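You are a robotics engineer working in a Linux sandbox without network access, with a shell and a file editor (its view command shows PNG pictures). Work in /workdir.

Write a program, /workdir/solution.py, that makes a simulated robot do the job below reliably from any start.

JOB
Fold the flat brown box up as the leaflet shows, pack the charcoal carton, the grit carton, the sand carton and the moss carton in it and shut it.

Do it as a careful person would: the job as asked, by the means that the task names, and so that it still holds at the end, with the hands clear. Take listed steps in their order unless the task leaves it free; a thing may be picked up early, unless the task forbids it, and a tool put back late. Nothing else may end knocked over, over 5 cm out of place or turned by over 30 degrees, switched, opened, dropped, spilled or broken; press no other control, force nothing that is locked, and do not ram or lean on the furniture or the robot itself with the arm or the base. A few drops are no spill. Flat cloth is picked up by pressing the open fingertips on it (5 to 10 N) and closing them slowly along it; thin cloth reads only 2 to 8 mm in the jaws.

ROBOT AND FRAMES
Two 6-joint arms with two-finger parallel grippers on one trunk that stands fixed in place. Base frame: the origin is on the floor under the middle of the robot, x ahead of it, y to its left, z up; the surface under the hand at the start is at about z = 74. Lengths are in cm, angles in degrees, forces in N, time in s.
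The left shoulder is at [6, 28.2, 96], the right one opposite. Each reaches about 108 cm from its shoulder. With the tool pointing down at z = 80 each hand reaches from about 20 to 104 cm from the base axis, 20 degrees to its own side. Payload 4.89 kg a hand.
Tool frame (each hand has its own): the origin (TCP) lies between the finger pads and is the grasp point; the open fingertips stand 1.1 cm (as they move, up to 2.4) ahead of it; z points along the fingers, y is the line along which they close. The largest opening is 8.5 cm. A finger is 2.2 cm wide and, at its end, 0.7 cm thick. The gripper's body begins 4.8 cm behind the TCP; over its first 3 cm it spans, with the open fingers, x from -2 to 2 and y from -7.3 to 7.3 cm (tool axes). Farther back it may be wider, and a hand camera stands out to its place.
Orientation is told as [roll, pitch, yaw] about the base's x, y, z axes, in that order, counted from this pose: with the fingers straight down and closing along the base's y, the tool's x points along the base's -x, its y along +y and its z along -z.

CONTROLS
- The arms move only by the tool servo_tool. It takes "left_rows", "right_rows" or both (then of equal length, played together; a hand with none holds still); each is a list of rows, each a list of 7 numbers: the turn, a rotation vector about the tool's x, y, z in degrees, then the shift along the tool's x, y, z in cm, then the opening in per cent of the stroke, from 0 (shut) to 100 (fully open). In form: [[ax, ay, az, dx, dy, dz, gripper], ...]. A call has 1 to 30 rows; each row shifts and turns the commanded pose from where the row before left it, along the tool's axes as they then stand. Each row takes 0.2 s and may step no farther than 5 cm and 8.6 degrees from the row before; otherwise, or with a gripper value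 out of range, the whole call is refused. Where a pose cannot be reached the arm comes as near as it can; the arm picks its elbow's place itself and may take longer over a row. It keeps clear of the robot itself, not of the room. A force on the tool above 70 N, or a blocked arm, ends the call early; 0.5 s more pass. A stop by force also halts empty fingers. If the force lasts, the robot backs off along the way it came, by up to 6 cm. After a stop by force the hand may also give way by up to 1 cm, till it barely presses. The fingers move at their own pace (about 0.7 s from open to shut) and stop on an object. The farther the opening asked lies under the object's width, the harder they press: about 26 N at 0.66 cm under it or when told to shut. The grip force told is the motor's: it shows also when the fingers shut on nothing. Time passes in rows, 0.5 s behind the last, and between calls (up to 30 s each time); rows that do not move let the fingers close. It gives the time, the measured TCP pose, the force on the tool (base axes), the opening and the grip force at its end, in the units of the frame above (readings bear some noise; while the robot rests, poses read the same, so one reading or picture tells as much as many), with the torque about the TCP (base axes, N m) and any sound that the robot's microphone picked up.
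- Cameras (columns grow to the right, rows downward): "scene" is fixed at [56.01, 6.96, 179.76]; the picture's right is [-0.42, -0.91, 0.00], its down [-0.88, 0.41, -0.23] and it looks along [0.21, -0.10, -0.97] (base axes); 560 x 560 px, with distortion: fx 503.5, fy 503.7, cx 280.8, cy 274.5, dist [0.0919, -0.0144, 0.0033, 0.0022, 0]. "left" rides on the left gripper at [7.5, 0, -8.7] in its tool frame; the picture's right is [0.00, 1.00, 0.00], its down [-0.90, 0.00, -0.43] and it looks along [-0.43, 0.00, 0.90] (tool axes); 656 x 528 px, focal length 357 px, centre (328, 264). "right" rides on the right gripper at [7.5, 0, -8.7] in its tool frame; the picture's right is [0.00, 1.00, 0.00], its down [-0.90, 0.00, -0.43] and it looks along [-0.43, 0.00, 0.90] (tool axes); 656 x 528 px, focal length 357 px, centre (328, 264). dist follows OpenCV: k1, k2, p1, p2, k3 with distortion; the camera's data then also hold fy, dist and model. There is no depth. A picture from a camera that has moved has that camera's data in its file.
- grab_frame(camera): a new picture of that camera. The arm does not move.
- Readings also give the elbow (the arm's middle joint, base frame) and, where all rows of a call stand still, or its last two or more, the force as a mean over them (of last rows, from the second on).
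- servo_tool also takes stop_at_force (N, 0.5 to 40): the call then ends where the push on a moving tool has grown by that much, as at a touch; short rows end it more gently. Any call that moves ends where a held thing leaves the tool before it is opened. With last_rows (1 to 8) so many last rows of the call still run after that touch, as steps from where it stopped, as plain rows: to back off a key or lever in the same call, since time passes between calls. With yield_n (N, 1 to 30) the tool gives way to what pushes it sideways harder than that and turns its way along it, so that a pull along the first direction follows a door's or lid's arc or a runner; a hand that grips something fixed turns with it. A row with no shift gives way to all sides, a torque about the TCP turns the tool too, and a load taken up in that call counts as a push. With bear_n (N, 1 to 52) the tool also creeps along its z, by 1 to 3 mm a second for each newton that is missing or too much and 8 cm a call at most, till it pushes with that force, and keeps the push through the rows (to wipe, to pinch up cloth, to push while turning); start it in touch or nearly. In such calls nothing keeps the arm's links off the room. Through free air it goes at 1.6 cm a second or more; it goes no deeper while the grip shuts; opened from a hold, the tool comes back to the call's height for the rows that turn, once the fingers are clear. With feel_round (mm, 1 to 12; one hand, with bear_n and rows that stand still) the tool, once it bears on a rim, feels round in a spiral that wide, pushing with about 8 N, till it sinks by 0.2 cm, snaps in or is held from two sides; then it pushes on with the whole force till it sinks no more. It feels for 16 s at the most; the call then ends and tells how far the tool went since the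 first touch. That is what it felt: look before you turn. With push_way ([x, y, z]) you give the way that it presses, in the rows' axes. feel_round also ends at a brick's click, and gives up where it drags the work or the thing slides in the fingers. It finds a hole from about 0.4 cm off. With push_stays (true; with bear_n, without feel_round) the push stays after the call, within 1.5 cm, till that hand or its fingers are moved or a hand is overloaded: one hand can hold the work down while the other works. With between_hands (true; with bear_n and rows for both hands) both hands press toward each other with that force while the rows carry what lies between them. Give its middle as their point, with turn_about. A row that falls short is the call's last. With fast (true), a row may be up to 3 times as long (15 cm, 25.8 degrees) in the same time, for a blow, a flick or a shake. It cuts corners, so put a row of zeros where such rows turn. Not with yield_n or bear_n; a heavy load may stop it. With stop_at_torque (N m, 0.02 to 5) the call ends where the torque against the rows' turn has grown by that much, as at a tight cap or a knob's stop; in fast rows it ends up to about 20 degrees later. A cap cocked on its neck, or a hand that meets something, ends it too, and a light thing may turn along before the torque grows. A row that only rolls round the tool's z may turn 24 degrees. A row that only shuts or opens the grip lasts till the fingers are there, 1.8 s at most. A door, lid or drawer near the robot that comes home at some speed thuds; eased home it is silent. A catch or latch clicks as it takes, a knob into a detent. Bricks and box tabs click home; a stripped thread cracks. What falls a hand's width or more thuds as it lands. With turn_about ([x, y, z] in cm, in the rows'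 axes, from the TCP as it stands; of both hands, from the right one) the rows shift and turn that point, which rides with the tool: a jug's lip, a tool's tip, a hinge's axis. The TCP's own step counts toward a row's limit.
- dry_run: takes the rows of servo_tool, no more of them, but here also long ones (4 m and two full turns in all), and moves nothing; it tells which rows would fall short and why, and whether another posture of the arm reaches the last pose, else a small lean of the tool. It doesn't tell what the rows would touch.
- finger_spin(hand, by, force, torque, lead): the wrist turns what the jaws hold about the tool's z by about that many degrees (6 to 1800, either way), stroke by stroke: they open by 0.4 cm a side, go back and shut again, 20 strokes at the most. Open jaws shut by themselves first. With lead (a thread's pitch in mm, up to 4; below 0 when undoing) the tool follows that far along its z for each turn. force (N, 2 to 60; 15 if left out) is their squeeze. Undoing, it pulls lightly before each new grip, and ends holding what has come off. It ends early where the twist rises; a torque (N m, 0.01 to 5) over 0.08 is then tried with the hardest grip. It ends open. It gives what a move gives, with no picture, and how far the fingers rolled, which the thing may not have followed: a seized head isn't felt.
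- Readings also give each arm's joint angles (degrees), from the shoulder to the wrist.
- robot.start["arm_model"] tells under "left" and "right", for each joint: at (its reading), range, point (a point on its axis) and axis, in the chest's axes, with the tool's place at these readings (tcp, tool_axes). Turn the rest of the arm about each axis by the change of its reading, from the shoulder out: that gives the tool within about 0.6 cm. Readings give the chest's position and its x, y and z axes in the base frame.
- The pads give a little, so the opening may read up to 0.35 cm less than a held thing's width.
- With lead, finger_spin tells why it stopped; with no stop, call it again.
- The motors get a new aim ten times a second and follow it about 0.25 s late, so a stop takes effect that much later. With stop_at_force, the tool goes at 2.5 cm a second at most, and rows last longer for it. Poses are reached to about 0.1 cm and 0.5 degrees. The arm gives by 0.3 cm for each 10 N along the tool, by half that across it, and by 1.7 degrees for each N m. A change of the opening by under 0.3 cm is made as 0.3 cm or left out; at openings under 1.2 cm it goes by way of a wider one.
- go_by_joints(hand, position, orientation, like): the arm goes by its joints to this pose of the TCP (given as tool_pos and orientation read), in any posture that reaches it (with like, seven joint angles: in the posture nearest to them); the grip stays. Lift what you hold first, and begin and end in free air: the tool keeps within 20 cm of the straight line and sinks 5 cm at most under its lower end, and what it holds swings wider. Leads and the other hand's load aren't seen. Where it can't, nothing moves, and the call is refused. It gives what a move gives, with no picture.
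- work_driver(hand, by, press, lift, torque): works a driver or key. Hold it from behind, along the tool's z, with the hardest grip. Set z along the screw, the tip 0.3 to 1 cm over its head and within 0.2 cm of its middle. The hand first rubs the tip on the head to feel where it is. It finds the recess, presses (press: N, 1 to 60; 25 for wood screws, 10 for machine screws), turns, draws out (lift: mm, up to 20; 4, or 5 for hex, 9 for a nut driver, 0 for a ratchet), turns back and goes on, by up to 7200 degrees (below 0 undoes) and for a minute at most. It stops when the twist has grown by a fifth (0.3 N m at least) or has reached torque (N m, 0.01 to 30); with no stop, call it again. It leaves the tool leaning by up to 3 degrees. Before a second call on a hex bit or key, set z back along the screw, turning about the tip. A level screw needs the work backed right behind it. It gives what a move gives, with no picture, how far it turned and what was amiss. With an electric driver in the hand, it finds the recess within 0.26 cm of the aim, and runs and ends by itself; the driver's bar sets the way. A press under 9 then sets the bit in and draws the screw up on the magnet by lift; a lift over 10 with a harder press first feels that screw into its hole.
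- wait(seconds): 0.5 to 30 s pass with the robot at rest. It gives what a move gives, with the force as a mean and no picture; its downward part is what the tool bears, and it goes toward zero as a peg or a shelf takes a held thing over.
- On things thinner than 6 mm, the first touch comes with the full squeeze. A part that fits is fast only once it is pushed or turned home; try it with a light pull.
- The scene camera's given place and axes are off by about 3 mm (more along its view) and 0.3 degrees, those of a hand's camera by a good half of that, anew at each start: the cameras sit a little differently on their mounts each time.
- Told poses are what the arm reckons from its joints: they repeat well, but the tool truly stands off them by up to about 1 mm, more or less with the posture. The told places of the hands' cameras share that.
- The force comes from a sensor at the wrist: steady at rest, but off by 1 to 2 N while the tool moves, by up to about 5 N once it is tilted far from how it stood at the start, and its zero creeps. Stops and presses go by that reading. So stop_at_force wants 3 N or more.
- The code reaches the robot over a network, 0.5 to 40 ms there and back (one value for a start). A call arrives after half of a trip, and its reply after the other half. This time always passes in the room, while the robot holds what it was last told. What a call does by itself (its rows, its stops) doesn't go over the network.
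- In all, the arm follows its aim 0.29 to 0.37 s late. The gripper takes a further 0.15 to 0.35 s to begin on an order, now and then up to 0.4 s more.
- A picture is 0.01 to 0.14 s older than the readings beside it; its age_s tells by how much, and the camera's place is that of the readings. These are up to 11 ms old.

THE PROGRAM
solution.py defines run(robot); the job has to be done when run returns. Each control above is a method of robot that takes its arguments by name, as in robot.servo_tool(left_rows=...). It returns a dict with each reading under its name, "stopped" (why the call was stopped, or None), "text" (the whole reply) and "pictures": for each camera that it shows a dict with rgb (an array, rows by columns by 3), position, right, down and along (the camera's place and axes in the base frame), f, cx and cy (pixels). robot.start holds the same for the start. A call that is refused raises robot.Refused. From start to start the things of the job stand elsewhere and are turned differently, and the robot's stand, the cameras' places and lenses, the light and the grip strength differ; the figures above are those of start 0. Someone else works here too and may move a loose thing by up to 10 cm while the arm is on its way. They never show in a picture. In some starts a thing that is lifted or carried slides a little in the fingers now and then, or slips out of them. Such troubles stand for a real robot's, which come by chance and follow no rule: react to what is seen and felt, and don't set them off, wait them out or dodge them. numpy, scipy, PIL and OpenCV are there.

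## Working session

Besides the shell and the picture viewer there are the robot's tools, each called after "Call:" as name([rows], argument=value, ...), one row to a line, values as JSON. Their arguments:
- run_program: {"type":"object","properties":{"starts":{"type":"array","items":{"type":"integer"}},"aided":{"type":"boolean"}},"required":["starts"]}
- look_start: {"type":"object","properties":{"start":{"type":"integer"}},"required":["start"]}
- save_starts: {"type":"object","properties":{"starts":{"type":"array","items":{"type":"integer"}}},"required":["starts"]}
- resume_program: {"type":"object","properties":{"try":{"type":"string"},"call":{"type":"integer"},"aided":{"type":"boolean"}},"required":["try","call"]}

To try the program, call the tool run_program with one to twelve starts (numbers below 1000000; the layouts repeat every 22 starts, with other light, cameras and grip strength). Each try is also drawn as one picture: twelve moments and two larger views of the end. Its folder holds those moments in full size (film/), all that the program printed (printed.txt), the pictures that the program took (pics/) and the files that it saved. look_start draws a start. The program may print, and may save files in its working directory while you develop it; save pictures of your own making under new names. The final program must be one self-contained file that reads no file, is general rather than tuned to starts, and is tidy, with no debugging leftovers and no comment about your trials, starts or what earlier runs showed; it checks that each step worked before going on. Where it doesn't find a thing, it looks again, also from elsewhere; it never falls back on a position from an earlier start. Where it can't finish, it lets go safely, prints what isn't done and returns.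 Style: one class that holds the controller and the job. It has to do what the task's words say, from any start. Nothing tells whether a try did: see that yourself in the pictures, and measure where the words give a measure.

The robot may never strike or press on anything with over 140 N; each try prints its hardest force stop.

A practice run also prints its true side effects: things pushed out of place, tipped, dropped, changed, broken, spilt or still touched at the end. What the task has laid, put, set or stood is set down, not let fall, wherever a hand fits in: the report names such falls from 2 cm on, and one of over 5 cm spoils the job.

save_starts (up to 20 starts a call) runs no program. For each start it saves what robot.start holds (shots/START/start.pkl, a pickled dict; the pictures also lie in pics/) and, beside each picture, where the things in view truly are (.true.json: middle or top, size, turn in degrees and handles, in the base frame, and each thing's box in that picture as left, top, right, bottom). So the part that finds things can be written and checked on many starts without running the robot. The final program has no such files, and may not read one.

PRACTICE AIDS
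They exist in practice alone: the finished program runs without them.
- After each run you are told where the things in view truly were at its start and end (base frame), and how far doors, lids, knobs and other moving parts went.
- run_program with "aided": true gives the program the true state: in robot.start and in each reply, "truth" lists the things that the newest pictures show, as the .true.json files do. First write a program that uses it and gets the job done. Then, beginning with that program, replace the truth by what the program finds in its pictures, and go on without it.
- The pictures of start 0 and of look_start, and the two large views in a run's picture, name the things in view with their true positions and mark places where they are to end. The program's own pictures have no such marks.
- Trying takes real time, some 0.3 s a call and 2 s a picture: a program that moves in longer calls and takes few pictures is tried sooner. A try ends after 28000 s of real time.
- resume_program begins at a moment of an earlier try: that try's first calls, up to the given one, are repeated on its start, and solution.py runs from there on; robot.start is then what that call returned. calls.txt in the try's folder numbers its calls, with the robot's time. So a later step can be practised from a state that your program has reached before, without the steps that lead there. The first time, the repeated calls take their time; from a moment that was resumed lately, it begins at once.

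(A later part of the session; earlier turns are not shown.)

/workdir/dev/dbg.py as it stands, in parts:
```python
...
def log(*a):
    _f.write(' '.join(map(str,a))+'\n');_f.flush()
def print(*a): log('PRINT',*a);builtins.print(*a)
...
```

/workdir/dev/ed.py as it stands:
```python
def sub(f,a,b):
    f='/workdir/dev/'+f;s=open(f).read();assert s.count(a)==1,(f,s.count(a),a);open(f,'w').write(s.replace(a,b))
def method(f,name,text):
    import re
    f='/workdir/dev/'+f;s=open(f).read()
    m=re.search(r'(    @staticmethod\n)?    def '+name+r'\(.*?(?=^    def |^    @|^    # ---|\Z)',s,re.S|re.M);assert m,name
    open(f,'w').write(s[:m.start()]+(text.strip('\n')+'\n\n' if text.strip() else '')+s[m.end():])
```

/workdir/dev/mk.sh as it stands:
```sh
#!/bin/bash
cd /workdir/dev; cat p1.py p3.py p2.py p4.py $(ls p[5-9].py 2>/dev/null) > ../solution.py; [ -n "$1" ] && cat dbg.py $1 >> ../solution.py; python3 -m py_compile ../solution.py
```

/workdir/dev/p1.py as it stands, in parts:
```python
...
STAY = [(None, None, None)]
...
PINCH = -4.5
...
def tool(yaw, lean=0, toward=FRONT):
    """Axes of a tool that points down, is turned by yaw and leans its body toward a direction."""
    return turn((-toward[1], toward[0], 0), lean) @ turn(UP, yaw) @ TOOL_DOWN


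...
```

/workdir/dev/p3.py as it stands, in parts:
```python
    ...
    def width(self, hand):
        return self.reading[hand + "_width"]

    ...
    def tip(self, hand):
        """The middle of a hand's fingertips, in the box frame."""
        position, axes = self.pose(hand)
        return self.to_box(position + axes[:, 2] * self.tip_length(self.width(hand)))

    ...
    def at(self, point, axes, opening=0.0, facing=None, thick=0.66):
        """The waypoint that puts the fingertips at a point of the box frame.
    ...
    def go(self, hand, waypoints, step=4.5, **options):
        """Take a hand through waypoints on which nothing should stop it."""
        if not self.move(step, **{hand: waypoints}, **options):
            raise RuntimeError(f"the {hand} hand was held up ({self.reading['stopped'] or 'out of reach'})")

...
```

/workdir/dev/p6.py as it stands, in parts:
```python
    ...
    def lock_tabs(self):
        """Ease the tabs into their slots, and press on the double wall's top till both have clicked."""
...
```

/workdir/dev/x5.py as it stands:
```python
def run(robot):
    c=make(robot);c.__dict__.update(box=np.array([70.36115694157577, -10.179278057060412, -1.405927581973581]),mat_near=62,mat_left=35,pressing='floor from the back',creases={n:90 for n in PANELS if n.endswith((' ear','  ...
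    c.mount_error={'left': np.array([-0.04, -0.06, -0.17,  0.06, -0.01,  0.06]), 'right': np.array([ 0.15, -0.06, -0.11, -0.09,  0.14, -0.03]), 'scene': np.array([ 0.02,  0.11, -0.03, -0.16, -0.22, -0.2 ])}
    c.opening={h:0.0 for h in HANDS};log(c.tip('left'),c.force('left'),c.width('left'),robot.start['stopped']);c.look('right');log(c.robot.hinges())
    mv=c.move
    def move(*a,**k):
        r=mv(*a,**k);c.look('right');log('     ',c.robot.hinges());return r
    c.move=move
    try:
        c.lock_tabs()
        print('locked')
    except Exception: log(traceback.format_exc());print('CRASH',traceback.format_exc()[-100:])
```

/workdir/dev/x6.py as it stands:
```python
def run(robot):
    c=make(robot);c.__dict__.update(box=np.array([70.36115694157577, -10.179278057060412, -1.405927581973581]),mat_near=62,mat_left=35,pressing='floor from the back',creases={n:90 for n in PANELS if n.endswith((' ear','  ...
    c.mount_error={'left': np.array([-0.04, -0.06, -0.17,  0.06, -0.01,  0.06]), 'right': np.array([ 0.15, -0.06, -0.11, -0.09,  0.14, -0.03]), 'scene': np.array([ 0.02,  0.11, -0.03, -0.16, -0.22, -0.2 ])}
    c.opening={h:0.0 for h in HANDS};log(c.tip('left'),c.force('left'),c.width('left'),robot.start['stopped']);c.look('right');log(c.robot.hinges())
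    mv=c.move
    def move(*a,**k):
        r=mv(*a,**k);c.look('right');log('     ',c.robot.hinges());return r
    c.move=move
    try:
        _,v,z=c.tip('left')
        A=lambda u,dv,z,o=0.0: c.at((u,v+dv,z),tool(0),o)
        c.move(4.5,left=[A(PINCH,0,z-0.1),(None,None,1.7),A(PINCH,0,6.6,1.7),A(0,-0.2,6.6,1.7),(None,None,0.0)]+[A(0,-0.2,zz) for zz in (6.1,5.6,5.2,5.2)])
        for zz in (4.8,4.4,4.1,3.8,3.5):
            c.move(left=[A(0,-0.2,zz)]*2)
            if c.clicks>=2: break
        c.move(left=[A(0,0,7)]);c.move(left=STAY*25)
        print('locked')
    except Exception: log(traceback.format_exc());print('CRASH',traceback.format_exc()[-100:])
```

```bash
cd /workdir/runs; grep -l "heard" */log.txt | wc -l; grep -h "click" */log.txt | grep -v PRINT | sed -E 's/^[0-9]+ t=[0-9]+ //' | cut -c1-230 | tail -50
```

```text
39
  note: heard: click, click
down t=195.9 l tip[0.21 8.34 0.8 ] F[1.67 1.63 9.  ] w1.28 g20.1 heard: click, click
 t=195.9 r tip[ -6.39 -12.61   0.99] F[-2.4   0.26 -4.6 ] w0.0 g15.2 heard: click, click
  note: heard: click, click
top t=200.9 l tip[0.02 8.1  5.61] F[-0.92  1.08  7.3 ] w0.0 g10.8 heard: click, click
work:948>lock_tabs:861 l [-0.03  7.93  5.59] F[-3.5  0.6 14.5] w0.0  heard: click, click
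work:1039>attempt:1016>lock_tabs:930 l [0.02 7.87 5.65] F[-3.5  0.5 12.6] w0.0  heard: click, click
lock_tabs:941 l [0.01 8.05 5.53] F[-3.   0.2 14.5] w0.0 pin[-10   1  35]  heard: click, click
work:1052>attempt:1031>finish_front_wall:950>lock_tabs:941 l [-0.02  8.02  5.62] F[-4.2  0.7 15.5] w0.0 pin[-8  0 33]  heard: click, click
work:1052>attempt:1031>finish_front_wall:950>lock_tabs:941 l [0.05 8.02 5.54] F[-3.4  0.3 13.3] w0.0 pin[-9  2 35]  heard: click, click
 l [-4.2   8.42  1.21] F[ 0.3 -0.4 -0.4] w1.24  heard: click, click
6>attempt:1045>finish_front_wall:964>lock_tabs:952>pinch:946 l [-4.17  8.45  1.49] F[-0.1 -0.7  0.1] w1.21  heard: click, click
6>attempt:1065>finish_front_wall:981>lock_tabs:971>pinch:965 l [-4.74  8.39  0.77] F[-0.6  0.1 -0.1] w1.24  heard: click, click
 l [0.03 8.09 5.7 ] F[-1.9  1.3  4.7] w0.0 pin[-3  3 35]  heard: click, click
 l [0.02 8.04 5.67] F[-3.7  0.7 10.1] w0.0 pin[-3  4 34]  heard: click, click
work:1087>attempt:1066>fold_front_wall:969>lock_tabs:962 l [-0.01  8.04  6.85] F[-0.  -0.1  0.4] w0.0 pin[-4  2 36]  heard: click, click
work:1087>attempt:1066>fold_front_wall:969>lock_tabs:962 l [0.05 8.1  6.9 ] F[-0.3  0.2 -0.3] w0.0 pin[-3  2 35]  heard: click, click
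work:1087>attempt:1066>fold_front_wall:969>lock_tabs:962 l [0.09 7.86 6.83] F[ 0.6 -0.6  0. ] w0.0 pin[-2  3 35]  heard: click, click
work:1091>attempt:1070>fold_front_wall:973>lock_tabs:966 l [-0.02  8.04  6.96] F[-1.   0.4 -0.2] w0.0 pin[-5  2 36]  heard: click, click
work:1091>attempt:1070>fold_front_wall:973>lock_tabs:966 l [-0.02  8.03  6.81] F[ 0.2 -0.1 -0.4] w0.0 pin[-3 -1 35]  heard: click, click
work:1091>attempt:1070>fold_front_wall:973>lock_tabs:966 l [0.13 8.05 6.82] F[-0.3  0.1 -1.1] w0.0 pin[-2  3 35]  heard: click, click
work:1091>attempt:1070>fold_front_wall:973>lock_tabs:966 l [0.11 8.05 6.87] F[-0.2 -0.1 -0.2] w0.0 pin[-3  2 36]  heard: click, click
work:1091>attempt:1070>fold_front_wall:973>lock_tabs:966 l [-0.01  8.    6.96] F[ 0.1 -0.6 -0.9] w0.0 pin[-2  2 35]  heard: click, click
work:1091>attempt:1070>fold_front_wall:973>lock_tabs:966 l [0.03 8.21 6.99] F[ 0.   0.  -0.4] w0.0 pin[-3  3 35]  heard: click, click
work:1091>attempt:1070>fold_front_wall:973>lock_tabs:966 l [0.04 8.08 6.92] F[-0.4  0.1  0.6] w0.0 pin[-3  3 35]  heard: click, click
work:1093>attempt:1072>fold_front_wall:975>lock_tabs:968 l [0.03 8.   6.97] F[-0.3 -0.5 -0.1] w0.0 pin[-0  2 34]  heard: click, click
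work:1093>attempt:1072>fold_front_wall:975>lock_tabs:968 l [0.01 7.96 6.97] F[-0.1  0.2 -0.1] w0.0 pin[-1 -3 34]  heard: click, click
work:1093>attempt:1072>fold_front_wall:975>lock_tabs:968 l [0.14 8.11 6.87] F[ 0.4 -0.2  0.8] w0.0 pin[-5  1 37]  heard: click, click
work:1093>attempt:1072>fold_front_wall:975>lock_tabs:968 l [0.03 8.19 6.92] F[ 0.7 -0.3  0. ] w0.0 pin[ 0  3 35]  heard: click, click
work:1093>attempt:1072>fold_front_wall:975>lock_tabs:968 l [0.04 8.05 6.87] F[-0.1  0.3 -0.5] w0.0 pin[-3 -0 35]  heard: click, click
work:1093>attempt:1072>fold_front_wall:975>lock_tabs:968 l [0.07 8.03 6.89] F[-0.2  0.  -0.2] w0.0 pin[-5  1 36]  heard: click, click
work:1093>attempt:1072>fold_front_wall:975>lock_tabs:968 l [-0.01  7.9   6.98] F[-0.   0.5 -1. ] w0.0 pin[-3  1 36]  heard: click, click
work:1093>attempt:1072>fold_front_wall:975>lock_tabs:968 l [0.06 8.06 6.85] F[ 0.1 -0.2  0. ] w0.0 pin[-4  5 35]  heard: click, click
work:1093>attempt:1072>fold_front_wall:975>lock_tabs:968 l [0.06 8.07 6.85] F[-0.6  0.4 -0.4] w0.0 pin[-4  2 36]  heard: click, click
work:1093>attempt:1072>fold_front_wall:975>lock_tabs:968 l [0.03 8.09 6.83] F[-0.4  0.1 -0.1] w0.0 pin[-1  4 35]  heard: click, click
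work:1093>attempt:1072>fold_front_wall:975>lock_tabs:968 l [0.01 8.08 6.94] F[ 0.1 -0.5 -0.4] w0.0 pin[-3  0 35]  heard: click, click
work:1093>attempt:1072>fold_front_wall:975>lock_tabs:968 l [0.15 8.1  6.88] F[ 0.1  0.4 -0.7] w0.0 pin[-2  1 35]  heard: click, click
fold_front_wall:1110>lock_tabs:1102 l [-0.04  8.19  6.86] F[-0.2  0.2 -0.3] w0.0 pin[-4  2 36]  heard: click, click
fold_front_wall:1110>lock_tabs:1102 l [-0.01  8.09  6.99] F[-0.1  0.2 -0.7] w0.0 pin[-3  2 34]  heard: click, click
    raise RuntimeError("the tabs did not click home")
RuntimeError: the tabs did not click home
    raise RuntimeError("the tabs did not click home")
RuntimeError: the tabs did not click home
    raise RuntimeError("the tabs did not click home")
RuntimeError: the tabs did not click home
    raise RuntimeError("the tabs did not click home")
RuntimeError: the tabs did not click home
```

```bash
cd /workdir/runs; ls -d 10[3-9]* 11*; cat 104_start303/log.txt | cut -c1-220 | tail -40; sed -n 75,90p 104_start303/calls.txt | cut -c1-200
```

```text
103_start303
104_start303
105_start303
106_start303
107_start303
108_start303
109_start303
110_start303
111_start303
112_start303
true [70.2, -10.3, 74.1] -2 tilt 0 LBE=90 LFE=90 LS=83 RBE=90 RFE=88 RS=84
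2 t=152 109>roll_front_wall:1078>raise_front_wall:1054>lift_edge:971 l [-0.03 21.01  1.02] F[-0.5  0.2  0.2] w0.0 pin[-8  2 36] 
3 t=154 109>roll_front_wall:1078>raise_front_wall:1054>lift_edge:976 l [-0.1  21.07 -0.01] F[-1.2  0.8  4.6] w0.0 pin[-7  2 35] 
4 t=155 109>roll_front_wall:1078>raise_front_wall:1054>lift_edge:978 l [ 0.   20.2  -0.02] F[-0.7  6.6  6.2] w0.0 pin[-7  2 35] 
5 t=156 109>roll_front_wall:1078>raise_front_wall:1054>lift_edge:978 l [ 0.02 20.11 -0.03] F[-1.7 11.9  7.4] w0.0 pin[-7  1 35] 
6 t=160 109>roll_front_wall:1078>raise_front_wall:1054>lift_edge:985 l [-0.03 16.61  5.29] F[-2.3  6.   5.6] w0.0 pin[-6  1 35] 
7 t=164 d_front_wall:1109>roll_front_wall:1078>raise_front_wall:1056 l [-4.46 21.68  0.76] F[ 0.  -0.2  0.8] w0.0 pin[-6  1 35] 
8 t=166 d_front_wall:1109>roll_front_wall:1078>raise_front_wall:1058 l [-4.5  15.82  1.73] F[-1.4  6.2  2.3] w0.0 pin[-6  1 35] 
9 t=170 d_front_wall:1109>roll_front_wall:1078>raise_front_wall:1059 l [-4.52  8.12  6.67] F[-0.6  1.7  3.2] w0.0 pin[-6  1 35] 
10 t=175 fold_front_wall:1109>roll_front_wall:1081 l [-4.53  6.22  4.2 ] F[-0.3  1.2  4.7] w5.57 pin[-5  0 35] 
11 t=177 fold_front_wall:1109>roll_front_wall:1084 l [-4.53  6.27  3.59] F[0.7 0.5 4.1] w5.29 pin[-5  1 35] 
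12 t=178 fold_front_wall:1109>roll_front_wall:1084 l [-4.48  6.37  2.92] F[-0.6 -0.5  3.1] w4.93 pin[-5  0 35] 
13 t=180 fold_front_wall:1109>roll_front_wall:1084 l [-4.56  6.62  2.41] F[ 0.9 -0.7  2.6] w4.56 pin[-5  1 35] 
14 t=182 fold_front_wall:1109>roll_front_wall:1084 l [-4.53  6.81  1.98] F[ 1.1 -2.2  2.7] w3.95 pin[-6  1 35] 
15 t=183 fold_front_wall:1109>roll_front_wall:1084 l [-4.53  7.13  1.61] F[-0.7 -1.6  2.8] w3.19 pin[-5  1 35] 
16 t=185 fold_front_wall:1109>roll_front_wall:1084 l [-4.57  7.47  1.21] F[ 0.2 -2.2  2.4] w2.6 pin[-5  1 35] stopped in row 2 (left hand): the held thing left the tool; the commanded pose is now the measured one
17 t=186 fold_front_wall:1109>roll_front_wall:1088 l [-4.55  7.73  1.39] F[ 1.  -6.5 -0.6] w2.04 pin[-5  1 35] 
18 t=188 fold_front_wall:1109>roll_front_wall:1088 l [-4.55  7.96  1.58] F[-0.2 -6.  -6. ] w1.57 pin[-5  2 35] 
19 t=190 fold_front_wall:1109>roll_front_wall:1088 l [-4.52  8.27  1.7 ] F[-3.  -0.6 -7. ] w0.95 pin[-4  2 35] 
20 t=192 fold_front_wall:1110>lock_tabs:1098 l [-4.51  8.27  1.7 ] F[-7.4  2.2  4.8] w0.95 pin[-4  2 34] 
21 t=193 fold_front_wall:1110>lock_tabs:1098 l [-4.47  8.28  1.22] F[-0.2  0.1  0.2] w1.37 pin[-4  2 35] 
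22 t=195 fold_front_wall:1110>lock_tabs:1098 l [-4.53  8.28  1.24] F[ 0.1 -0.1  0.2] w2.63 pin[-4  2 35] 
23 t=196 fold_front_wall:1110>lock_tabs:1099 l [-4.47  8.24  6.97] F[-0.6  0.4 -0.3] w2.63 pin[-4  2 34] 
24 t=202 fold_front_wall:1110>lock_tabs:1102 l [-0.01  8.09  6.99] F[-0.1  0.2 -0.7] w0.0 pin[-3  2 34]  heard: click, click
PRINT locked
75 178.5 s servo_tool
76 180.2 s servo_tool
77 181.9 s servo_tool
78 183.0 s servo_tool
79 184.6 s servo_tool
80 186.1 s servo_tool
81 188.0 s servo_tool
82 190.0 s servo_tool
83 191.7 s servo_tool
84 192.9 s servo_tool
85 194.6 s servo_tool
86 195.9 s servo_tool
87 202.2 s servo_tool
```

```bash
cd /workdir/runs; for r in 103 105 106 107 108 109 110; do echo "== $r"; head -3 ${r}_start303/calls.txt | tr '\n' ' '; echo; grep -v "^  File\|^    [a-z]" ${r}_start303/log.txt | sed -E 's/true \[[^]]*\] -2 tilt 0//; s/LBE=[0-9.]+ //; s/RBE=[0-9.]+ //' | cut -c1-170 | head -20; done
```

```text
== 103
1 3.1 s servo_tool 2 4.6 s servo_tool 3 4.6 s grab_frame 
1 t=5 get_bearings:655>find_things:642>survey:602 l [-5.92 20.   39.01] F[-0.3  0.1  0. ] w8.51 r [ -6.01 -26.    38.98] F[-0.1  0.4  0. ] w8.51 
  BOX True [80.21 -7.66 -5.61] true [80.2, -7.4, 74.2] -6 tilt 0 
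  CARTONS True charcoal [ 66.67  17.19 -91.5 ] e[ 0.07 -0.11] grit [ 83.58  19.58 -45.  ] e[ 0.08 -0.02] sand [81.21 35.36 55.5 ] e[ 0.01 -0.14] moss [99.57 21.78 28.5 ] 
5 t=10 get_bearings:657 l [-11.08  19.05  24.71] F[ 0.  -0.1  0.1] w0.0 r [ -7.25 -20.79  24.66] F[ 0.1 -0.1 -0.1] w0.0 
8 t=14 get_bearings:657 l [-11.07  19.04  24.66] F[-0.3  0.1  0. ] w0.0 r [ -7.26 -20.8   24.6 ] F[-0.   0.2 -0.3] w0.0 
11 t=16 pull_blank:934 l [0.6  9.62 2.28] F[-0.3  0.4  0.4] w0.0 r [  0.08 -19.46   1.51] F[0.4 0.2 0.4] w0.0 
12 t=23 pull_blank:935 l [-13.74   4.21   0.76] F[ 5.7 -1.5 12.1] w0.0 r [-10.69 -24.73   0.28] F[ 5.6 -3.1 16.1] w0.0 
13 t=25 pull_blank:935 l [-14.09   4.25  24.55] F[-0.1 -0.3 -0.7] w0.0 r [-11.11 -24.55  24.01] F[-0.1  0.1 -0.3] w0.0 
  BOX True [ 70.39 -10.29  -2.94] true [70.4, -10.4, 74.2] -3 tilt 0 
17 t=28 pull_blank:934 l [-0.61  9.02  2.07] F[-0.1  0.4 -0.2] w0.0 r [ -1.01 -19.96   1.52] F[0.5 0.3 0.2] w0.0 
18 t=32 pull_blank:935 l [-3.    8.72 24.67] F[-0.2  0.1 -0.6] w0.0 r [ -1.44 -20.16  24.08] F[ 0.1  0.  -0.9] w0.0 
  BOX True [ 69.49 -10.57  -1.1 ] true [69.5, -10.6, 74.2] -1 tilt 0 
22 t=35 raise_sides:1014>pin:948 r [ -0.01 -22.01  24.1 ] F[-0.7  0.2 -0.1] w0.0 
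23 t=38 raise_sides:1014>pin:949>press:249 l [0.14 2.   2.74] F[0.2 0.  0.8] w0.0 
24 t=38 raise_sides:1014>pin:949>press:250 l [0.13 2.   1.34] F[ 0.4 -0.1  1.1] w0.0 
25 t=40 raise_sides:1014>pin:949>press:251>bear:243 l [0.14 2.   0.9 ] F[-9.6  2.4 35.2] w0.0 
  BOX True [ 69.56 -10.55  -1.22] true [69.6, -10.6, 74.1] -1 tilt 0 
28 t=44 raise_sides:1016>fold_over:1000>lift_edge:971 r [-15.3   -0.96   1.06] F[-0.   0.2  0.2] w0.0 pin[-9  2 35] 
29 t=45 raise_sides:1016>fold_over:1000>lift_edge:976 r [-15.29  -0.99  -0.54] F[ 0.1  0.5 -0.1] w0.0 pin[-9  2 35] 
30 t=47 raise_sides:1016>fold_over:1000>lift_edge:978 r [-14.66  -0.98  -0.51] F[-17.8  -1.7   5. ] w0.0 pin[ 2  1 34] 
== 105
1 3.1 s servo_tool 2 3.1 s grab_frame 3 3.2 s grab_frame 
[-4.53  8.23  1.64] [-1.14 -2.63 -8.  ] 0.95 None
 FW=90 IW=111 LFE=90 LS=89 RFE=90 RS=89 WT=69
2 t=190 lock_tabs:1098 l [-4.53  8.23  1.64] F[-2.8 -1.7  0.9] w0.95 pin[-4  1 35] 
       FW=90 IW=111 LFE=90 LS=89 RFE=90 RS=89 WT=70
4 t=192 lock_tabs:1098 l [-4.48  8.29  1.41] F[-0.1 -0.1  0.2] w1.37 pin[-4  1 35] 
       FW=90 IW=109 LFE=90 LS=89 RFE=90 RS=89 WT=69
6 t=193 lock_tabs:1098 l [-4.45  8.34  1.41] F[-0.1 -0.2  0.3] w2.63 pin[-5  1 35] 
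       FW=90 IW=109 LFE=90 LS=89 RFE=90 RS=89 WT=69
8 t=195 lock_tabs:1099 l [-4.49  8.27  7.22] F[-0.5  0.4 -0.4] w2.63 pin[-4  1 34] 
       FW=90 IW=109 LFE=90 LS=89 RFE=90 RS=89 WT=69
10 t=201 lock_tabs:1102 l [0.05 8.13 7.19] F[-0.7 -0.  -0.7] w0.0 pin[-4  1 35] 
       FW=49 IW=64 LFE=89 LS=90 RFE=88 RS=90 WT=47
12 t=207 lock_tabs:1102 l [-4.01  8.07  7.22] F[-0.1  0.1 -0.4] w0.0 pin[-4  1 34] 
       FW=48 IW=64 LFE=90 LS=90 RFE=88 RS=90 WT=47
14 t=214 lock_tabs:1102 l [4.02 8.11 5.59] F[-1.7 -0.4  3.3] w0.0 pin[-3  1 34] 
15 t=215 lock_tabs:1102 l [4.06 8.11 7.21] F[-0.5  0.3 -0.8] w0.0 pin[-3  1 34] 
       FW=48 IW=64 LFE=90 LS=90 RFE=88 RS=90 WT=47
Traceback (most recent call last):
RuntimeError: the tabs did not click home
== 106
1 3.1 s servo_tool 2 3.1 s grab_frame 3 3.2 s grab_frame 
[-4.53  8.23  1.64] [-1.14 -2.63 -8.  ] 0.95 None
 FW=90 IW=111 LS=89 RFE=90 RS=89 WT=69
2 t=190 lock_tabs:1098 l [-4.53  8.23  1.64] F[-2.8 -1.7  0.9] w0.95 pin[-4  1 35] 
       FW=90 IW=111 LS=89 RFE=90 RS=89 WT=70
4 t=192 lock_tabs:1098 l [-4.52  8.23  1.64] F[-3.9 -1.   4.8] w0.95 pin[-4  1 34] 
       FW=90 IW=110 LS=89 RFE=90 RS=89 WT=70
6 t=193 lock_tabs:1098 l [-4.52  8.23  1.63] F[-5.3 -0.2  8.7] w0.95 pin[-4  1 34] 
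       FW=90 IW=110 LS=89 RFE=90 RS=89 WT=70
8 t=194 lock_tabs:1103 l [-4.48  8.29  1.01] F[-0.3  0.1  0. ] w1.37 pin[-5  1 35] 
       FW=90 IW=109 LS=89 RFE=90 RS=89 WT=69
10 t=196 lock_tabs:1103 l [-4.49  8.25  0.97] F[-0.3  0.2  0.1] w2.63 pin[-4  1 35] 
       FW=90 IW=109 LS=89 RFE=90 RS=89 WT=69
12 t=198 lock_tabs:1104 l [-4.46  8.24  7.25] F[-0.6  0.4 -0.1] w2.63 pin[-4  1 34] 
       FW=52 IW=64 LFE=89 LS=89 RFE=88 RS=89 WT=47
14 t=204 lock_tabs:1107 l [0.05 8.13 7.18] F[-0.4 -0.  -0.4] w0.0 pin[-4  2 34] 
       FW=50 IW=64 LFE=89 LS=90 RFE=88 RS=90 WT=47
16 t=210 lock_tabs:1107 l [-3.97  8.14  7.19] F[-0.3  0.2 -0.6] w0.0 pin[-4  1 34] 
       FW=49 IW=64 LFE=90 LS=90 RFE=88 RS=90 WT=47
18 t=217 lock_tabs:1107 l [4.02 8.12 5.61] F[-1.2 -0.8  3. ] w0.0 pin[-3  2 34] 
19 t=218 lock_tabs:1107 l [4.04 8.05 7.2 ] F[-0.6 -0.  -0.4] w0.0 pin[-3  1 34] 
== 107
1 3.1 s servo_tool 2 3.1 s grab_frame 3 3.2 s grab_frame 
[-4.53  8.23  1.64] [-1.14 -2.63 -8.  ] 0.95 None
 FW=90 IW=111 LS=89 RFE=90 RS=89 WT=69
2 t=190  l [-4.53  8.23  1.64] F[-3.5 -1.5 -0.3] w0.95 pin[-4  1 35] 
       FW=90 IW=111 LS=89 RFE=90 RS=89 WT=70
4 t=194  l [-4.45  8.98  5.72] F[-2.9 -2.4 17.1] w1.85 pin[-3  2 34] 
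       FW=90 IW=109 LS=89 RFE=90 RS=89 WT=70
6 t=195  l [-4.51  9.18  7.26] F[-0.4  0.3 -0.1] w1.76 pin[-4  2 34] 
       FW=90 IW=109 LS=89 RFE=90 RS=89 WT=69
8 t=200  l [-4.51  9.19  7.27] F[-0.2  0.1  0.1] w1.76 pin[-4  1 35] 
       FW=52 IW=64 LFE=89 LS=89 RFE=88 RS=89 WT=47
PRINT locked
== 108
1 3.1 s servo_tool 2 3.1 s grab_frame 3 3.2 s grab_frame 
[-4.53  8.23  1.64] [-1.14 -2.63 -8.  ] 0.95 None
 FW=90.0 IW=110.6 LS=89.4 RFE=89.6 RS=89.4 WT=69.4
2 t=194 press:1296 l [-4.32  8.78  4.95] F[ 0.5 -7.  17.5] w2.21 pin[-4  2 34] 
       FW=89.7 IW=108.8 LS=89.4 RFE=89.6 RS=89.4 WT=69.7
4 t=196  l [-4.32  9.5   5.18] F[-2.1 -2.4 20.9] w1.96 pin[-3  1 34] 
       FW=89.8 IW=108.8 LS=89.4 RFE=89.6 RS=89.4 WT=69.7
6 t=197  l [-4.32  8.43  4.75] F[ 2.6 -3.5  9.9] w2.21 pin[-4  2 34] 
       FW=89.8 IW=108.8 LS=89.4 RFE=89.6 RS=89.4 WT=69.6
8 t=201 pinch:1297 l [0.02 8.19 1.2 ] F[ 1.2 -3.2  0.5] w0.95 pin[-4  2 34] 
       FW=90.0 IW=110.2 LS=89.4 RFE=89.6 RS=89.4 WT=69.9
10 t=205 press:1296 l [0.1  9.08 5.14] F[-0.7 -1.5 12.7] w1.96 pin[-3  2 34] 
       FW=89.8 IW=109.0 LS=89.4 RFE=89.6 RS=89.4 WT=69.6
12 t=209 pinch:1297 l [4.56 8.15 1.27] F[ 0.9 -2.7  0.2] w0.95 pin[-4  2 35] 
       FW=90.0 IW=110.0 LS=89.4 RFE=89.6 RS=89.4 WT=70.1
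14 t=212 press:1296 l [4.61 9.1  5.14] F[-0.6 -1.5 12.1] w1.96 pin[-4  1 34] 
       FW=89.8 IW=109.0 LS=89.4 RFE=89.6 RS=89.4 WT=69.6
16 t=214  l [4.53 9.17 7.26] F[-0.4  0.2 -0.4] w1.71 pin[-3  2 34] 
       FW=89.8 IW=109.1 LS=89.4 RFE=89.6 RS=89.4 WT=69.5
18 t=219  l [4.52 9.16 7.27] F[-0.2  0.1 -0.2] w1.71 pin[-4  2 34] 
       FW=51.6 IW=64.9 LFE=88.7 LS=89.4 RFE=88.2 RS=89.4 WT=46.6
== 109
1 3.1 s servo_tool 2 3.1 s grab_frame 3 3.2 s grab_frame 
[-4.53  8.23  1.64] [-1.14 -2.63 -8.  ] 0.95 None
 FW=90.0 IW=110.6 LS=89.4 RFE=89.6 RS=89.4 WT=69.4
2 t=192  l [-4.48  8.09  5.78] F[-2.6  2.3  6.8] w0.0 pin[-4  1 34] 
       FW=89.9 IW=109.3 LS=89.4 RFE=89.6 RS=89.4 WT=69.4
4 t=194  l [-4.48  8.08  5.77] F[-5.1  3.  13.7] w0.0 pin[-4  1 34] 
       FW=89.9 IW=109.2 LS=89.4 RFE=89.6 RS=89.4 WT=69.4
6 t=195  l [-4.47  8.08  5.76] F[-4.6  1.2 17.6] w0.0 pin[-3  1 33] 
       FW=89.9 IW=109.2 LS=89.4 RFE=89.6 RS=89.4 WT=69.5
8 t=196  l [-4.47  8.08  5.75] F[-5.8  1.7 21.4] w0.0 pin[-3  1 33] 
       FW=89.9 IW=109.1 LS=89.4 RFE=89.6 RS=89.4 WT=69.5
10 t=197  l [-4.49  8.29  7.25] F[-0.1  0.2 -0.5] w0.0 pin[-4  2 34] 
       FW=89.8 IW=109.1 LS=89.4 RFE=89.6 RS=89.4 WT=69.4
12 t=202  l [-4.49  8.28  7.28] F[-0.2  0.1 -0.6] w0.0 pin[-4  1 34] 
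       FW=51.6 IW=64.2 LFE=88.7 LS=89.4 RFE=88.2 RS=89.4 WT=46.6
PRINT locked
== 110
1 3.1 s servo_tool 2 3.1 s grab_frame 3 3.2 s grab_frame 
[-4.53  8.26  1.68] [-2.99 -0.57 -7.  ] 0.95 None
 FW=90.0 IW=109.7 LFE=89.6 LS=90.0 RFE=89.6 RS=90.0 WT=70.3
2 t=194  l [-4.43  8.05  5.77] F[-0.   0.4  6.8] w0.0 pin[-4  2 34] 
       FW=89.8 IW=108.7 LFE=89.6 LS=90.0 RFE=89.6 RS=90.0 WT=69.6
4 t=195  l [-4.43  8.04  5.75] F[-1.8  1.5 12.5] w0.0 pin[-3  2 34] 
       FW=89.8 IW=108.6 LFE=89.6 LS=90.0 RFE=89.6 RS=90.0 WT=69.6
6 t=196  l [-4.43  8.04  5.74] F[-3.1  2.3 16.8] w0.0 pin[-3  2 33] 
       FW=89.8 IW=108.6 LFE=89.6 LS=90.0 RFE=89.6 RS=90.0 WT=69.6
8 t=198  l [-4.42  8.03  5.74] F[-3.9  3.3 21. ] w0.0 pin[-2  2 33] 
       FW=89.8 IW=108.6 LFE=89.6 LS=90.0 RFE=89.6 RS=90.0 WT=69.7
10 t=198  l [-4.45  8.28  7.17] F[-0.7 -0.  -0.5] w0.0 pin[-3  2 34] 
       FW=89.8 IW=108.6 LFE=89.6 LS=90.0 RFE=89.6 RS=90.0 WT=69.6
12 t=204  l [-4.47  8.27  7.2 ] F[-0.6 -0.2 -0.5] w0.0 pin[-3  2 35] 
       FW=89.8 IW=108.4 LFE=89.6 LS=90.0 RFE=89.6 RS=90.0 WT=69.6
PRINT locked
```

```bash
cd /workdir/runs; for f in $(grep -l "heard: click" */log.txt | tail -28); do echo -n "$f: "; grep -A12 "heard: click" $f | grep -m1 "WT=" | sed -E 's/.*tilt//' ; done; echo
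```

```text
054_start8/log.txt:  0 FW=90 IW=120 LBE=88 LFE=90 LS=89 RBE=88 RFE=90 RS=89 WT=81
056_start7/log.txt: 062_start0/log.txt:  0 FW=90 IW=98 LBE=89 LFE=90 LS=90 RBE=89 RFE=90 RS=90 WT=81
063_start0/log.txt:  0 FW=90 IW=98 LBE=89 LFE=90 LS=90 RBE=89 RFE=90 RS=90 WT=81
065_start1/log.txt:  0 FW=90 IW=88 LBE=87 LFE=90 LS=90 RBE=88 RFE=90 RS=90 WT=91
065_start5/log.txt:  0 FW=90 IW=89 LBE=89 LFE=90 LS=90 RBE=90 RFE=90 RLW=1 RS=90 WT=90
065_start9/log.txt:  0 FW=90 IW=88 LBE=87 LFE=90 LS=90 RBE=88 RFE=90 RS=90 WT=91
066_start10/log.txt:  0 FW=90 IW=90 LBE=88 LFE=90 LS=90 RBE=88 RFE=90 RS=90 WT=89
066_start12/log.txt:  0 FW=90 IW=87 LBE=90 LFE=90 LLW=1 LS=90 RBE=90 RFE=90 RS=90 WT=92
066_start13/log.txt:  0 FW=90 IW=88 LBE=89 LFE=90 LS=90 RBE=89 RFE=90 RS=90 WT=91
066_start14/log.txt:  0 FW=90 IW=89 LBE=90 LFE=90 LS=90 RBE=89 RFE=90 RS=90 WT=91
066_start16/log.txt:  0 FW=90 IW=92 LBE=90 LFE=90 LS=90 RBE=88 RFE=90 RS=90 WT=87
066_start5/log.txt:  0 FW=90 IW=91 LBE=88 LFE=90 LS=90 RBE=89 RFE=90 RLW=1 RS=90 WT=89
066_start9/log.txt:  0 FW=90 IW=88 LBE=90 LFE=90 LS=90 RBE=90 RFE=90 RS=90 WT=91
070_start44/log.txt:  0 FW=90 IW=90 LBE=90 LFE=90 LS=90 RBE=90 RFE=90 RS=90 WT=90
070_start46/log.txt:  0 FW=90 IW=92 LBE=89 LFE=90 LS=90 RBE=89 RFE=90 RLW=1 RS=90 WT=87
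070_start47/log.txt:  0 FW=90 IW=90 LBE=90 LFE=90 LS=90 RBE=89 RFE=90 RLW=1 RS=90 WT=90
070_start48/log.txt:  0 FW=90 IW=92 LBE=89 LFE=90 LS=90 RBE=89 RFE=90 RS=90 WT=88
070_start50/log.txt:  0 FW=90 IW=87 LBE=89 LFE=90 LS=90 RBE=88 RFE=90 RS=90 WT=92
070_start55/log.txt:  0 FW=90 IW=88 LBE=87 LFE=90 LS=90 RBE=88 RFE=90 RS=90 WT=91
070_start59/log.txt:  0 FW=90 IW=90 LBE=90 LFE=90 LS=90 RBE=90 RFE=90 RLW=1 RS=90 WT=89
070_start60/log.txt:  0 FW=90 IW=90 LBE=87 LFE=90 LS=90 RBE=88 RFE=90 RS=90 WT=89
070_start61/log.txt:  0 FW=90 IW=87 LBE=91 LFE=90 LS=90 RBE=88 RFE=90 RS=90 WT=92
070_start62/log.txt:  0 FW=90 IW=88 LBE=90 LFE=90 LS=90 RBE=90 RFE=90 RS=90 WT=91
070_start63/log.txt:  0 FW=90 IW=88 LBE=88 LFE=90 LS=90 RBE=84 RFE=90 RLW=1 RS=90 WT=91
070_start64/log.txt:  0 FW=90 IW=90 LBE=87 LFE=90 LS=90 RBE=89 RFE=90 RS=90 WT=89
103_start303/log.txt: 104_start303/log.txt: 
```

```bash
cd /workdir/dev; cat > setx6.py <<'E'
import sys
s=open('x6.py').read()
a=s.index("        A=lambda");a=s.index("\n",a)+1
b=s.index("        print('locked')")
open('x6.py','w').write(s[:a]+sys.stdin.read()+s[b:])
E
python3 setx6.py <<'E'
        c.move(left=[A(PINCH,0,z-0.2),(None,None,0.7)]+STAY*3)
        log('grip',c.reading['left_grip_force'])
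        for zz in (1.1,0.8,0.5): c.move(0.15,left=[A(PINCH,0,zz,0.7)]*2);log('grip',c.reading['left_grip_force'])
        c.move(4.5,left=[(None,None,1.7),A(PINCH,0,6.6,1.7),A(0,-0.2,6.6,1.7),(None,None,0.0)]+[A(0,-0.2,zz) for zz in (6.1,5.6,5.2,5.2)])
        for zz in (4.8,4.4,4.1):
            c.move(left=[A(0,-0.2,zz)]*2)
            if c.clicks>=2: break
        c.move(left=[A(0,0,7)]);c.move(left=STAY*25)
E
./mk.sh x6.py
cat > lg.sh <<'E'
#!/bin/bash
cat $(ls -d /workdir/runs/1*_start${1:-303}|tail -1)/log.txt | sed -E 's/true \[[^]]*\] -?[0-9]+ tilt 0//; s/[LR]BE=[0-9.]+ //g' | cut -c1-190
E
chmod +x lg.sh
```

```text
(no output)
```

Call:
resume_program(try="102_start303", call=81, aided=true)

```text
start 303: the program ran to its end; ended at 207 s after 17 calls; force stops 0; side effects: kit box is still touched; picture: runs/113_start303/film.png
truly, at the start (base frame, cm): flat brown box middle [80.2, -7.4, 74.2], turned 174.0 degrees; charcoal carton middle [66.6, 17.3, 75.0], turned 89.0 degrees; flat brown box inside top [80.2, -7.6, 74.3], turned 174.0 degrees; grit carton middle [83.5, 19.6, 75.0], turned -45.0 degrees; sand carton middle [81.2, 35.5, 75.0], turned -126.0 degrees; moss carton middle [99.5, 21.7, 75.0], turned -151.0 degrees; finial middle [68.2, 43.4, 75.4], turned -90.0 degrees; finial middle [68.2, 48.0, 75.4], turned -90.0 degrees; finial middle [72.8, 43.4, 75.4], turned -90.0 degrees; finial middle [72.8, 48.0, 75.4], turned -90.0 degrees; corner post middle [81.8, 46.5, 81.9], turned -90.0 degrees; flat brown box right back ear middle [67.8, -17.5, 74.2], turned to -0.0 degrees (shut 90.0, open 0.0); flat brown box right side middle [68.9, -6.3, 74.2], turned to -0.0 degrees (shut 90.0, open 0.0); corner post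 middle [86.4, 46.5, 81.9], turned -90.0 degrees; flat brown box right lid wing middle [67.8, -28.8, 74.1], turned to -0.0 degrees (shut 90.0, open 0.0); flat brown box right front ear middle [70.1, 4.9, 74.2], turned to 0.0 degrees (shut 90.0, open 0.0)
truly, at the end (base frame, cm): flat brown box middle [70.4, -10.3, 74.1], turned 178.0 degrees; charcoal carton middle [66.6, 17.3, 75.0], turned 89.0 degrees; flat brown box inside top [70.4, -10.5, 74.3], turned 178.0 degrees; grit carton middle [83.5, 19.6, 75.0], turned -45.0 degrees; sand carton middle [81.2, 35.5, 75.0], turned -126.0 degrees; moss carton middle [99.5, 21.7, 75.0], turned -151.0 degrees; flat brown box wall top middle [70.7, -2.0, 79.5], turned to 80.7 degrees (shut 90.0, open 0.0); flat brown box left back ear middle [75.8, -18.8, 76.8], turned to 90.5 degrees (shut 90.0, open 0.0); flat brown box inner wall middle [70.6, -2.4, 76.9], turned to 98.4 degrees (shut 90.0, open 0.0); flat brown box front wall middle [70.7, -1.7, 76.8], turned to 89.5 degrees (shut 90.0, open 0.0); flat brown box right back ear middle [64.3, -18.5, 76.8], turned to 89.6 degrees (shut 90.0, open 0.0); flat brown box back wall middle [70.0, -21.7, 74.2], turned to 0.3 degrees (shut 90.0, open 0.0); flat brown box right front ear middle [64.9, -1.8, 76.8], turned to 89.6 degrees (shut 90.0, open 0.0); flat brown box left side middle [79.0, -10.6, 76.8], turned to 89.4 degrees (shut 90.0, open 0.0); flat brown box right side middle [61.7, -10.0, 76.8], turned to 89.4 degrees (shut 90.0, open 0.0)
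truly, parts that move: flat brown box right back ear turns from 90 (shut) to 0 (open) degrees: -0 at the start, -0 to 89.6 on the way, 89.6 at the end; flat brown box right side turns from 90 (shut) to 0 (open) degrees: -0 at the start, -0 to 89.4 on the way, 89.4 at the end; flat brown box right lid wing turns from 90 (shut) to 0 (open) degrees: -0 at the start, -0 to -0 on the way, -0 at the end; flat brown box right front ear turns from 90 (shut) to 0 (open) degrees: 0 at the start, 0 to 89.6 on the way, 89.6 at the end; flat brown box inner wall turns from 90 (shut) to 0 (open) degrees: 110.6 at the start, 98.4 to 110.6 on the way, 98.4 at the end; flat brown box front wall turns from 90 (shut) to 0 (open) degrees: 90 at the start, 89.5 to 90 on the way, 89.5 at the end; flat brown box wall top turns from 90 (shut) to 0 (open) degrees: 69.4 at the start, 69.4 to 80.7 on the way, 80.7 at the end; flat brown box left back ear turns from 90 (shut) to 0 (open) degrees: 90.5 at the start, 90.5 to 90.5 on the way, 90.5 at the end
locked
```

```bash
cd /workdir/dev; ./lg.sh
```

```text
[-4.53  8.23  1.64] [-1.14 -2.63 -8.  ] 0.95 None
 FW=90.0 IW=110.6 LS=89.4 RFE=89.6 RS=89.4 WT=69.4
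2 t=190  l [-4.52  8.24  1.64] F[-1.3 -2.6 -3.4] w0.95 pin[-5  1 35] 
       FW=90.0 IW=110.6 LS=89.4 RFE=89.6 RS=89.4 WT=69.4
grip 17.5
4 t=192  l [-4.52  8.24  1.64] F[-3.3 -1.5  2.9] w0.95 pin[-4  1 34] 
       FW=90.0 IW=110.5 LS=89.4 RFE=89.6 RS=89.4 WT=69.5
grip 18.2
6 t=194  l [-4.51  8.24  1.64] F[-5.2 -0.4  9.4] w0.95 pin[-4  1 34] 
       FW=90.0 IW=110.4 LS=89.4 RFE=89.6 RS=89.4 WT=69.7
grip 18.1
8 t=195  l [-4.51  8.23  1.63] F[-7.4  0.6 15.3] w0.95 pin[-3  2 34] 
       FW=90.0 IW=109.9 LS=89.4 RFE=89.6 RS=89.4 WT=70.2
grip 18.1
10 t=200  l [0.03 8.09 5.7 ] F[-0.6  0.2  4.5] w0.0 pin[-4  2 34] 
       FW=89.7 IW=102.6 LS=89.4 RFE=89.6 RS=89.4 WT=76.5
12 t=201  l [0.03 8.07 5.65] F[-3.  -0.1 11.9] w0.0 pin[-3  1 34]  heard: click, click
       FW=89.6 IW=98.4 LS=89.4 RFE=89.6 RS=89.4 WT=80.7
14 t=202  l [-0.02  8.29  7.26] F[-0.4 -0.1 -0.3] w0.0 pin[-4  1 34] 
       FW=89.5 IW=98.4 LS=89.4 RFE=89.6 RS=89.4 WT=80.7
16 t=207  l [-0.01  8.28  7.26] F[-0.6 -0.2 -0.4] w0.0 pin[-4  2 35] 
       FW=89.5 IW=98.4 LS=89.4 RFE=89.6 RS=89.4 WT=80.7
PRINT locked
```

```bash
cd /workdir/dev; python3 setx6.py <<'E'
        o=c.width('left')-0.08
        c.move(left=[A(PINCH,0,z-0.4)]*2+[(None,None,o)]+STAY*3)
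        log('grip',c.reading['left_grip_force'])
        for zz in (1.1,0.8,0.5,0.2): c.move(0.15,left=[A(PINCH,0,zz,o)]*2);log('grip',c.reading['left_grip_force'])
        c.move(4.5,left=[(None,None,1.7),A(PINCH,0,6.6,1.7)])
        c.move(left=[A(0,-0.2,6.6,1.7),(None,None,0.0)]+[A(0,-0.2,zz) for zz in (6.1,5.6,5.2,5.2)])
        for zz in (4.8,4.4,4.1):
            c.move(left=[A(0,-0.2,zz)]*2)
            if c.clicks>=2: break
        c.move(left=[A(0,0,7)]);c.move(left=STAY*25)
E
./mk.sh x6.py
```

```text
(no output)
```

Call:
resume_program(try="102_start303", call=81, aided=true)

```text
start 303: the program ran to its end; ended at 212 s after 21 calls; force stops 0; side effects: kit box is still touched; picture: runs/114_start303/film.png
truly, at the start (base frame, cm): flat brown box middle [80.2, -7.4, 74.2], turned 174.0 degrees; charcoal carton middle [66.6, 17.3, 75.0], turned 89.0 degrees; flat brown box inside top [80.2, -7.6, 74.3], turned 174.0 degrees; grit carton middle [83.5, 19.6, 75.0], turned -45.0 degrees; sand carton middle [81.2, 35.5, 75.0], turned -126.0 degrees; moss carton middle [99.5, 21.7, 75.0], turned -151.0 degrees; finial middle [68.2, 43.4, 75.4], turned -90.0 degrees; finial middle [68.2, 48.0, 75.4], turned -90.0 degrees; finial middle [72.8, 43.4, 75.4], turned -90.0 degrees; finial middle [72.8, 48.0, 75.4], turned -90.0 degrees; corner post middle [81.8, 46.5, 81.9], turned -90.0 degrees; flat brown box right back ear middle [67.8, -17.5, 74.2], turned to -0.0 degrees (shut 90.0, open 0.0); flat brown box right side middle [68.9, -6.3, 74.2], turned to -0.0 degrees (shut 90.0, open 0.0); corner post middle [86.4, 46.5, 81.9], turned -90.0 degrees; flat brown box right lid wing middle [67.8, -28.8, 74.1], turned to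 -0.0 degrees (shut 90.0, open 0.0); flat brown box right front ear middle [70.1, 4.9, 74.2], turned to 0.0 degrees (shut 90.0, open 0.0)
truly, at the end (base frame, cm): flat brown box middle [70.4, -10.3, 74.1], turned 178.0 degrees; charcoal carton middle [66.6, 17.3, 75.0], turned 89.0 degrees; flat brown box inside top [70.4, -10.5, 74.3], turned 178.0 degrees; grit carton middle [83.5, 19.6, 75.0], turned -45.0 degrees; sand carton middle [81.2, 35.5, 75.0], turned -126.0 degrees; moss carton middle [99.5, 21.7, 75.0], turned -151.0 degrees; flat brown box wall top middle [70.7, -2.0, 79.5], turned to 81.3 degrees (shut 90.0, open 0.0); flat brown box inner wall middle [70.6, -2.4, 76.9], turned to 97.9 degrees (shut 90.0, open 0.0); flat brown box front wall middle [70.7, -1.7, 76.8], turned to 89.5 degrees (shut 90.0, open 0.0); flat brown box left back ear middle [75.8, -18.8, 76.8], turned to 90.5 degrees (shut 90.0, open 0.0); flat brown box right back ear middle [64.3, -18.5, 76.8], turned to 89.6 degrees (shut 90.0, open 0.0); flat brown box back wall middle [70.0, -21.7, 74.2], turned to 0.3 degrees (shut 90.0, open 0.0); flat brown box right front ear middle [64.9, -1.8, 76.8], turned to 89.6 degrees (shut 90.0, open 0.0); flat brown box left side middle [79.0, -10.6, 76.8], turned to 89.4 degrees (shut 90.0, open 0.0); flat brown box right side middle [61.7, -10.0, 76.8], turned to 89.4 degrees (shut 90.0, open 0.0)
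truly, parts that move: flat brown box right back ear turns from 90 (shut) to 0 (open) degrees: -0 at the start, -0 to 89.6 on the way, 89.6 at the end; flat brown box right side turns from 90 (shut) to 0 (open) degrees: -0 at the start, -0 to 89.4 on the way, 89.4 at the end; flat brown box right lid wing turns from 90 (shut) to 0 (open) degrees: -0 at the start, -0 to -0 on the way, -0 at the end; flat brown box right front ear turns from 90 (shut) to 0 (open) degrees: 0 at the start, 0 to 89.8 on the way, 89.6 at the end; flat brown box inner wall turns from 90 (shut) to 0 (open) degrees: 110.6 at the start, 97.9 to 110.6 on the way, 97.9 at the end; flat brown box front wall turns from 90 (shut) to 0 (open) degrees: 90 at the start, 89.5 to 90.2 on the way, 89.5 at the end; flat brown box wall top turns from 90 (shut) to 0 (open) degrees: 69.4 at the start, 69.4 to 81.3 on the way, 81.3 at the end; flat brown box left back ear turns from 90 (shut) to 0 (open) degrees: 90.5 at the start, 90.5 to 90.5 on the way, 90.5 at the end
locked
```

```bash
cd /workdir/dev; ./lg.sh
```

```text
[-4.53  8.23  1.64] [-1.14 -2.63 -8.  ] 0.95 None
 FW=90.0 IW=110.6 LS=89.4 RFE=89.6 RS=89.4 WT=69.4
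2 t=191  l [-4.46  8.24  1.5 ] F[-1.8 -0.7  0.8] w0.95 pin[-5  1 35] 
       FW=90.0 IW=109.4 LS=89.4 RFE=89.6 RS=89.4 WT=70.7
grip 11.0
4 t=192  l [-4.46  8.24  1.5 ] F[-2.5 -1.2  3. ] w0.95 pin[-4  1 34] 
       FW=90.0 IW=109.3 LS=89.4 RFE=89.6 RS=89.4 WT=70.8
grip 11.3
6 t=194  l [-4.46  8.24  1.5 ] F[-4.2 -0.3  9.1] w0.95 pin[-4  2 34] 
       FW=89.9 IW=109.0 LS=89.4 RFE=89.6 RS=89.4 WT=71.1
grip 10.6
8 t=197  l [-4.46  8.23  0.72] F[-1.5 -2.   0.7] w0.95 pin[-4  1 34] stopped in row 3 (left hand): the held thing left the tool; the commanded pose is now the measured one
       FW=89.8 IW=105.3 LS=89.4 RFE=89.6 RS=89.4 WT=74.9
grip 0.9
10 t=198  l [-4.49  8.23  0.34] F[-1.4 -1.8  3.2] w0.95 pin[-4  2 34] 
       FW=89.7 IW=102.7 LS=89.4 RFE=89.6 RS=89.4 WT=77.6
grip 0.4
12 t=201  l [-4.52  8.3   6.61] F[-0.3  0.1 -0.7] w1.76 pin[-4  2 35] 
       FW=89.6 IW=101.8 LS=89.4 RFE=89.6 RS=89.4 WT=77.3
14 t=204  l [-0.02  8.07  5.65] F[-0.1  0.4  9.3] w0.0 pin[-4  2 34]  heard: click, click
       FW=89.6 IW=98.3 LS=89.4 RFE=89.6 RS=89.4 WT=80.9
16 t=205  l [0.   8.04 5.62] F[-4.7  0.3 17.2] w0.0 pin[-3  2 33] 
       FW=90.2 IW=98.0 LS=89.4 RFE=89.8 RS=89.4 WT=81.2
18 t=206  l [-0.04  8.31  7.04] F[-0.4 -0.  -0.6] w0.0 pin[-4  2 34] 
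       FW=89.5 IW=97.9 LS=89.4 RFE=89.6 RS=89.4 WT=81.3
20 t=212  l [-0.04  8.31  7.05] F[-0.4 -0.1 -0.6] w0.0 pin[-4  1 34] 
       FW=89.5 IW=97.9 LS=89.4 RFE=89.6 RS=89.4 WT=81.3
PRINT locked
```

```bash
cd /workdir/dev; python3 - <<'E'
from ed import *
method('p6.py','lock_tabs','''    def lock_tabs(self):
        """Stroke the tabs into their slots, and press on the double wall's top till both have clicked."""
        (_, v, z), light = self.tip("left"), self.width("left") - 0.08
        # In a light grip the fingers slide down the front wall, and drag the inner wall with them.
        for height, opening in ((z - 0.4, 0), (z - 0.4, light), (0.4, light), (0.4, 1.3), (0.6, 2.6)):
            self.move(0.15, left=[self.at((PINCH, v, height), tool(0), opening)] * 3)
        self.go("left", [self.at((PINCH, v, 7), tool(0), 2.6)], step=2)
        for u in (0, -4, 4):
            above = self.at((u, v - 0.2, 7), tool(0))
            self.go("left", [above] * 3 + [self.at((u, v - 0.2, 4.4), tool(0))] * 5 + [above], step=0.5)
            if self.clicks >= 2:
                return
        raise RuntimeError("the tabs did not click home")
''')
E
diff p6.py bak16/p6.py; ./mk.sh x5.py
```

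```text
181,185c181,184
<         """Stroke the tabs into their slots, and press on the double wall's top till both have clicked."""
<         (_, v, z), light = self.tip("left"), self.width("left") - 0.08
<         # In a light grip the fingers slide down the front wall, and drag the inner wall with them.
<         for height, opening in ((z - 0.4, 0), (z - 0.4, light), (0.4, light), (0.4, 1.3), (0.6, 2.6)):
<             self.move(0.15, left=[self.at((PINCH, v, height), tool(0), opening)] * 3)
---
>         """Ease the tabs into their slots, and press on the double wall's top till both have clicked."""
>         _, v, z = self.tip("left")
>         for down, opening in ((0.4, 0), (0.5, 1.3), (0.5, 2.6)):
>             self.move(0.4, left=[self.at((PINCH, v, z - down), tool(0), opening)] * 3)
```

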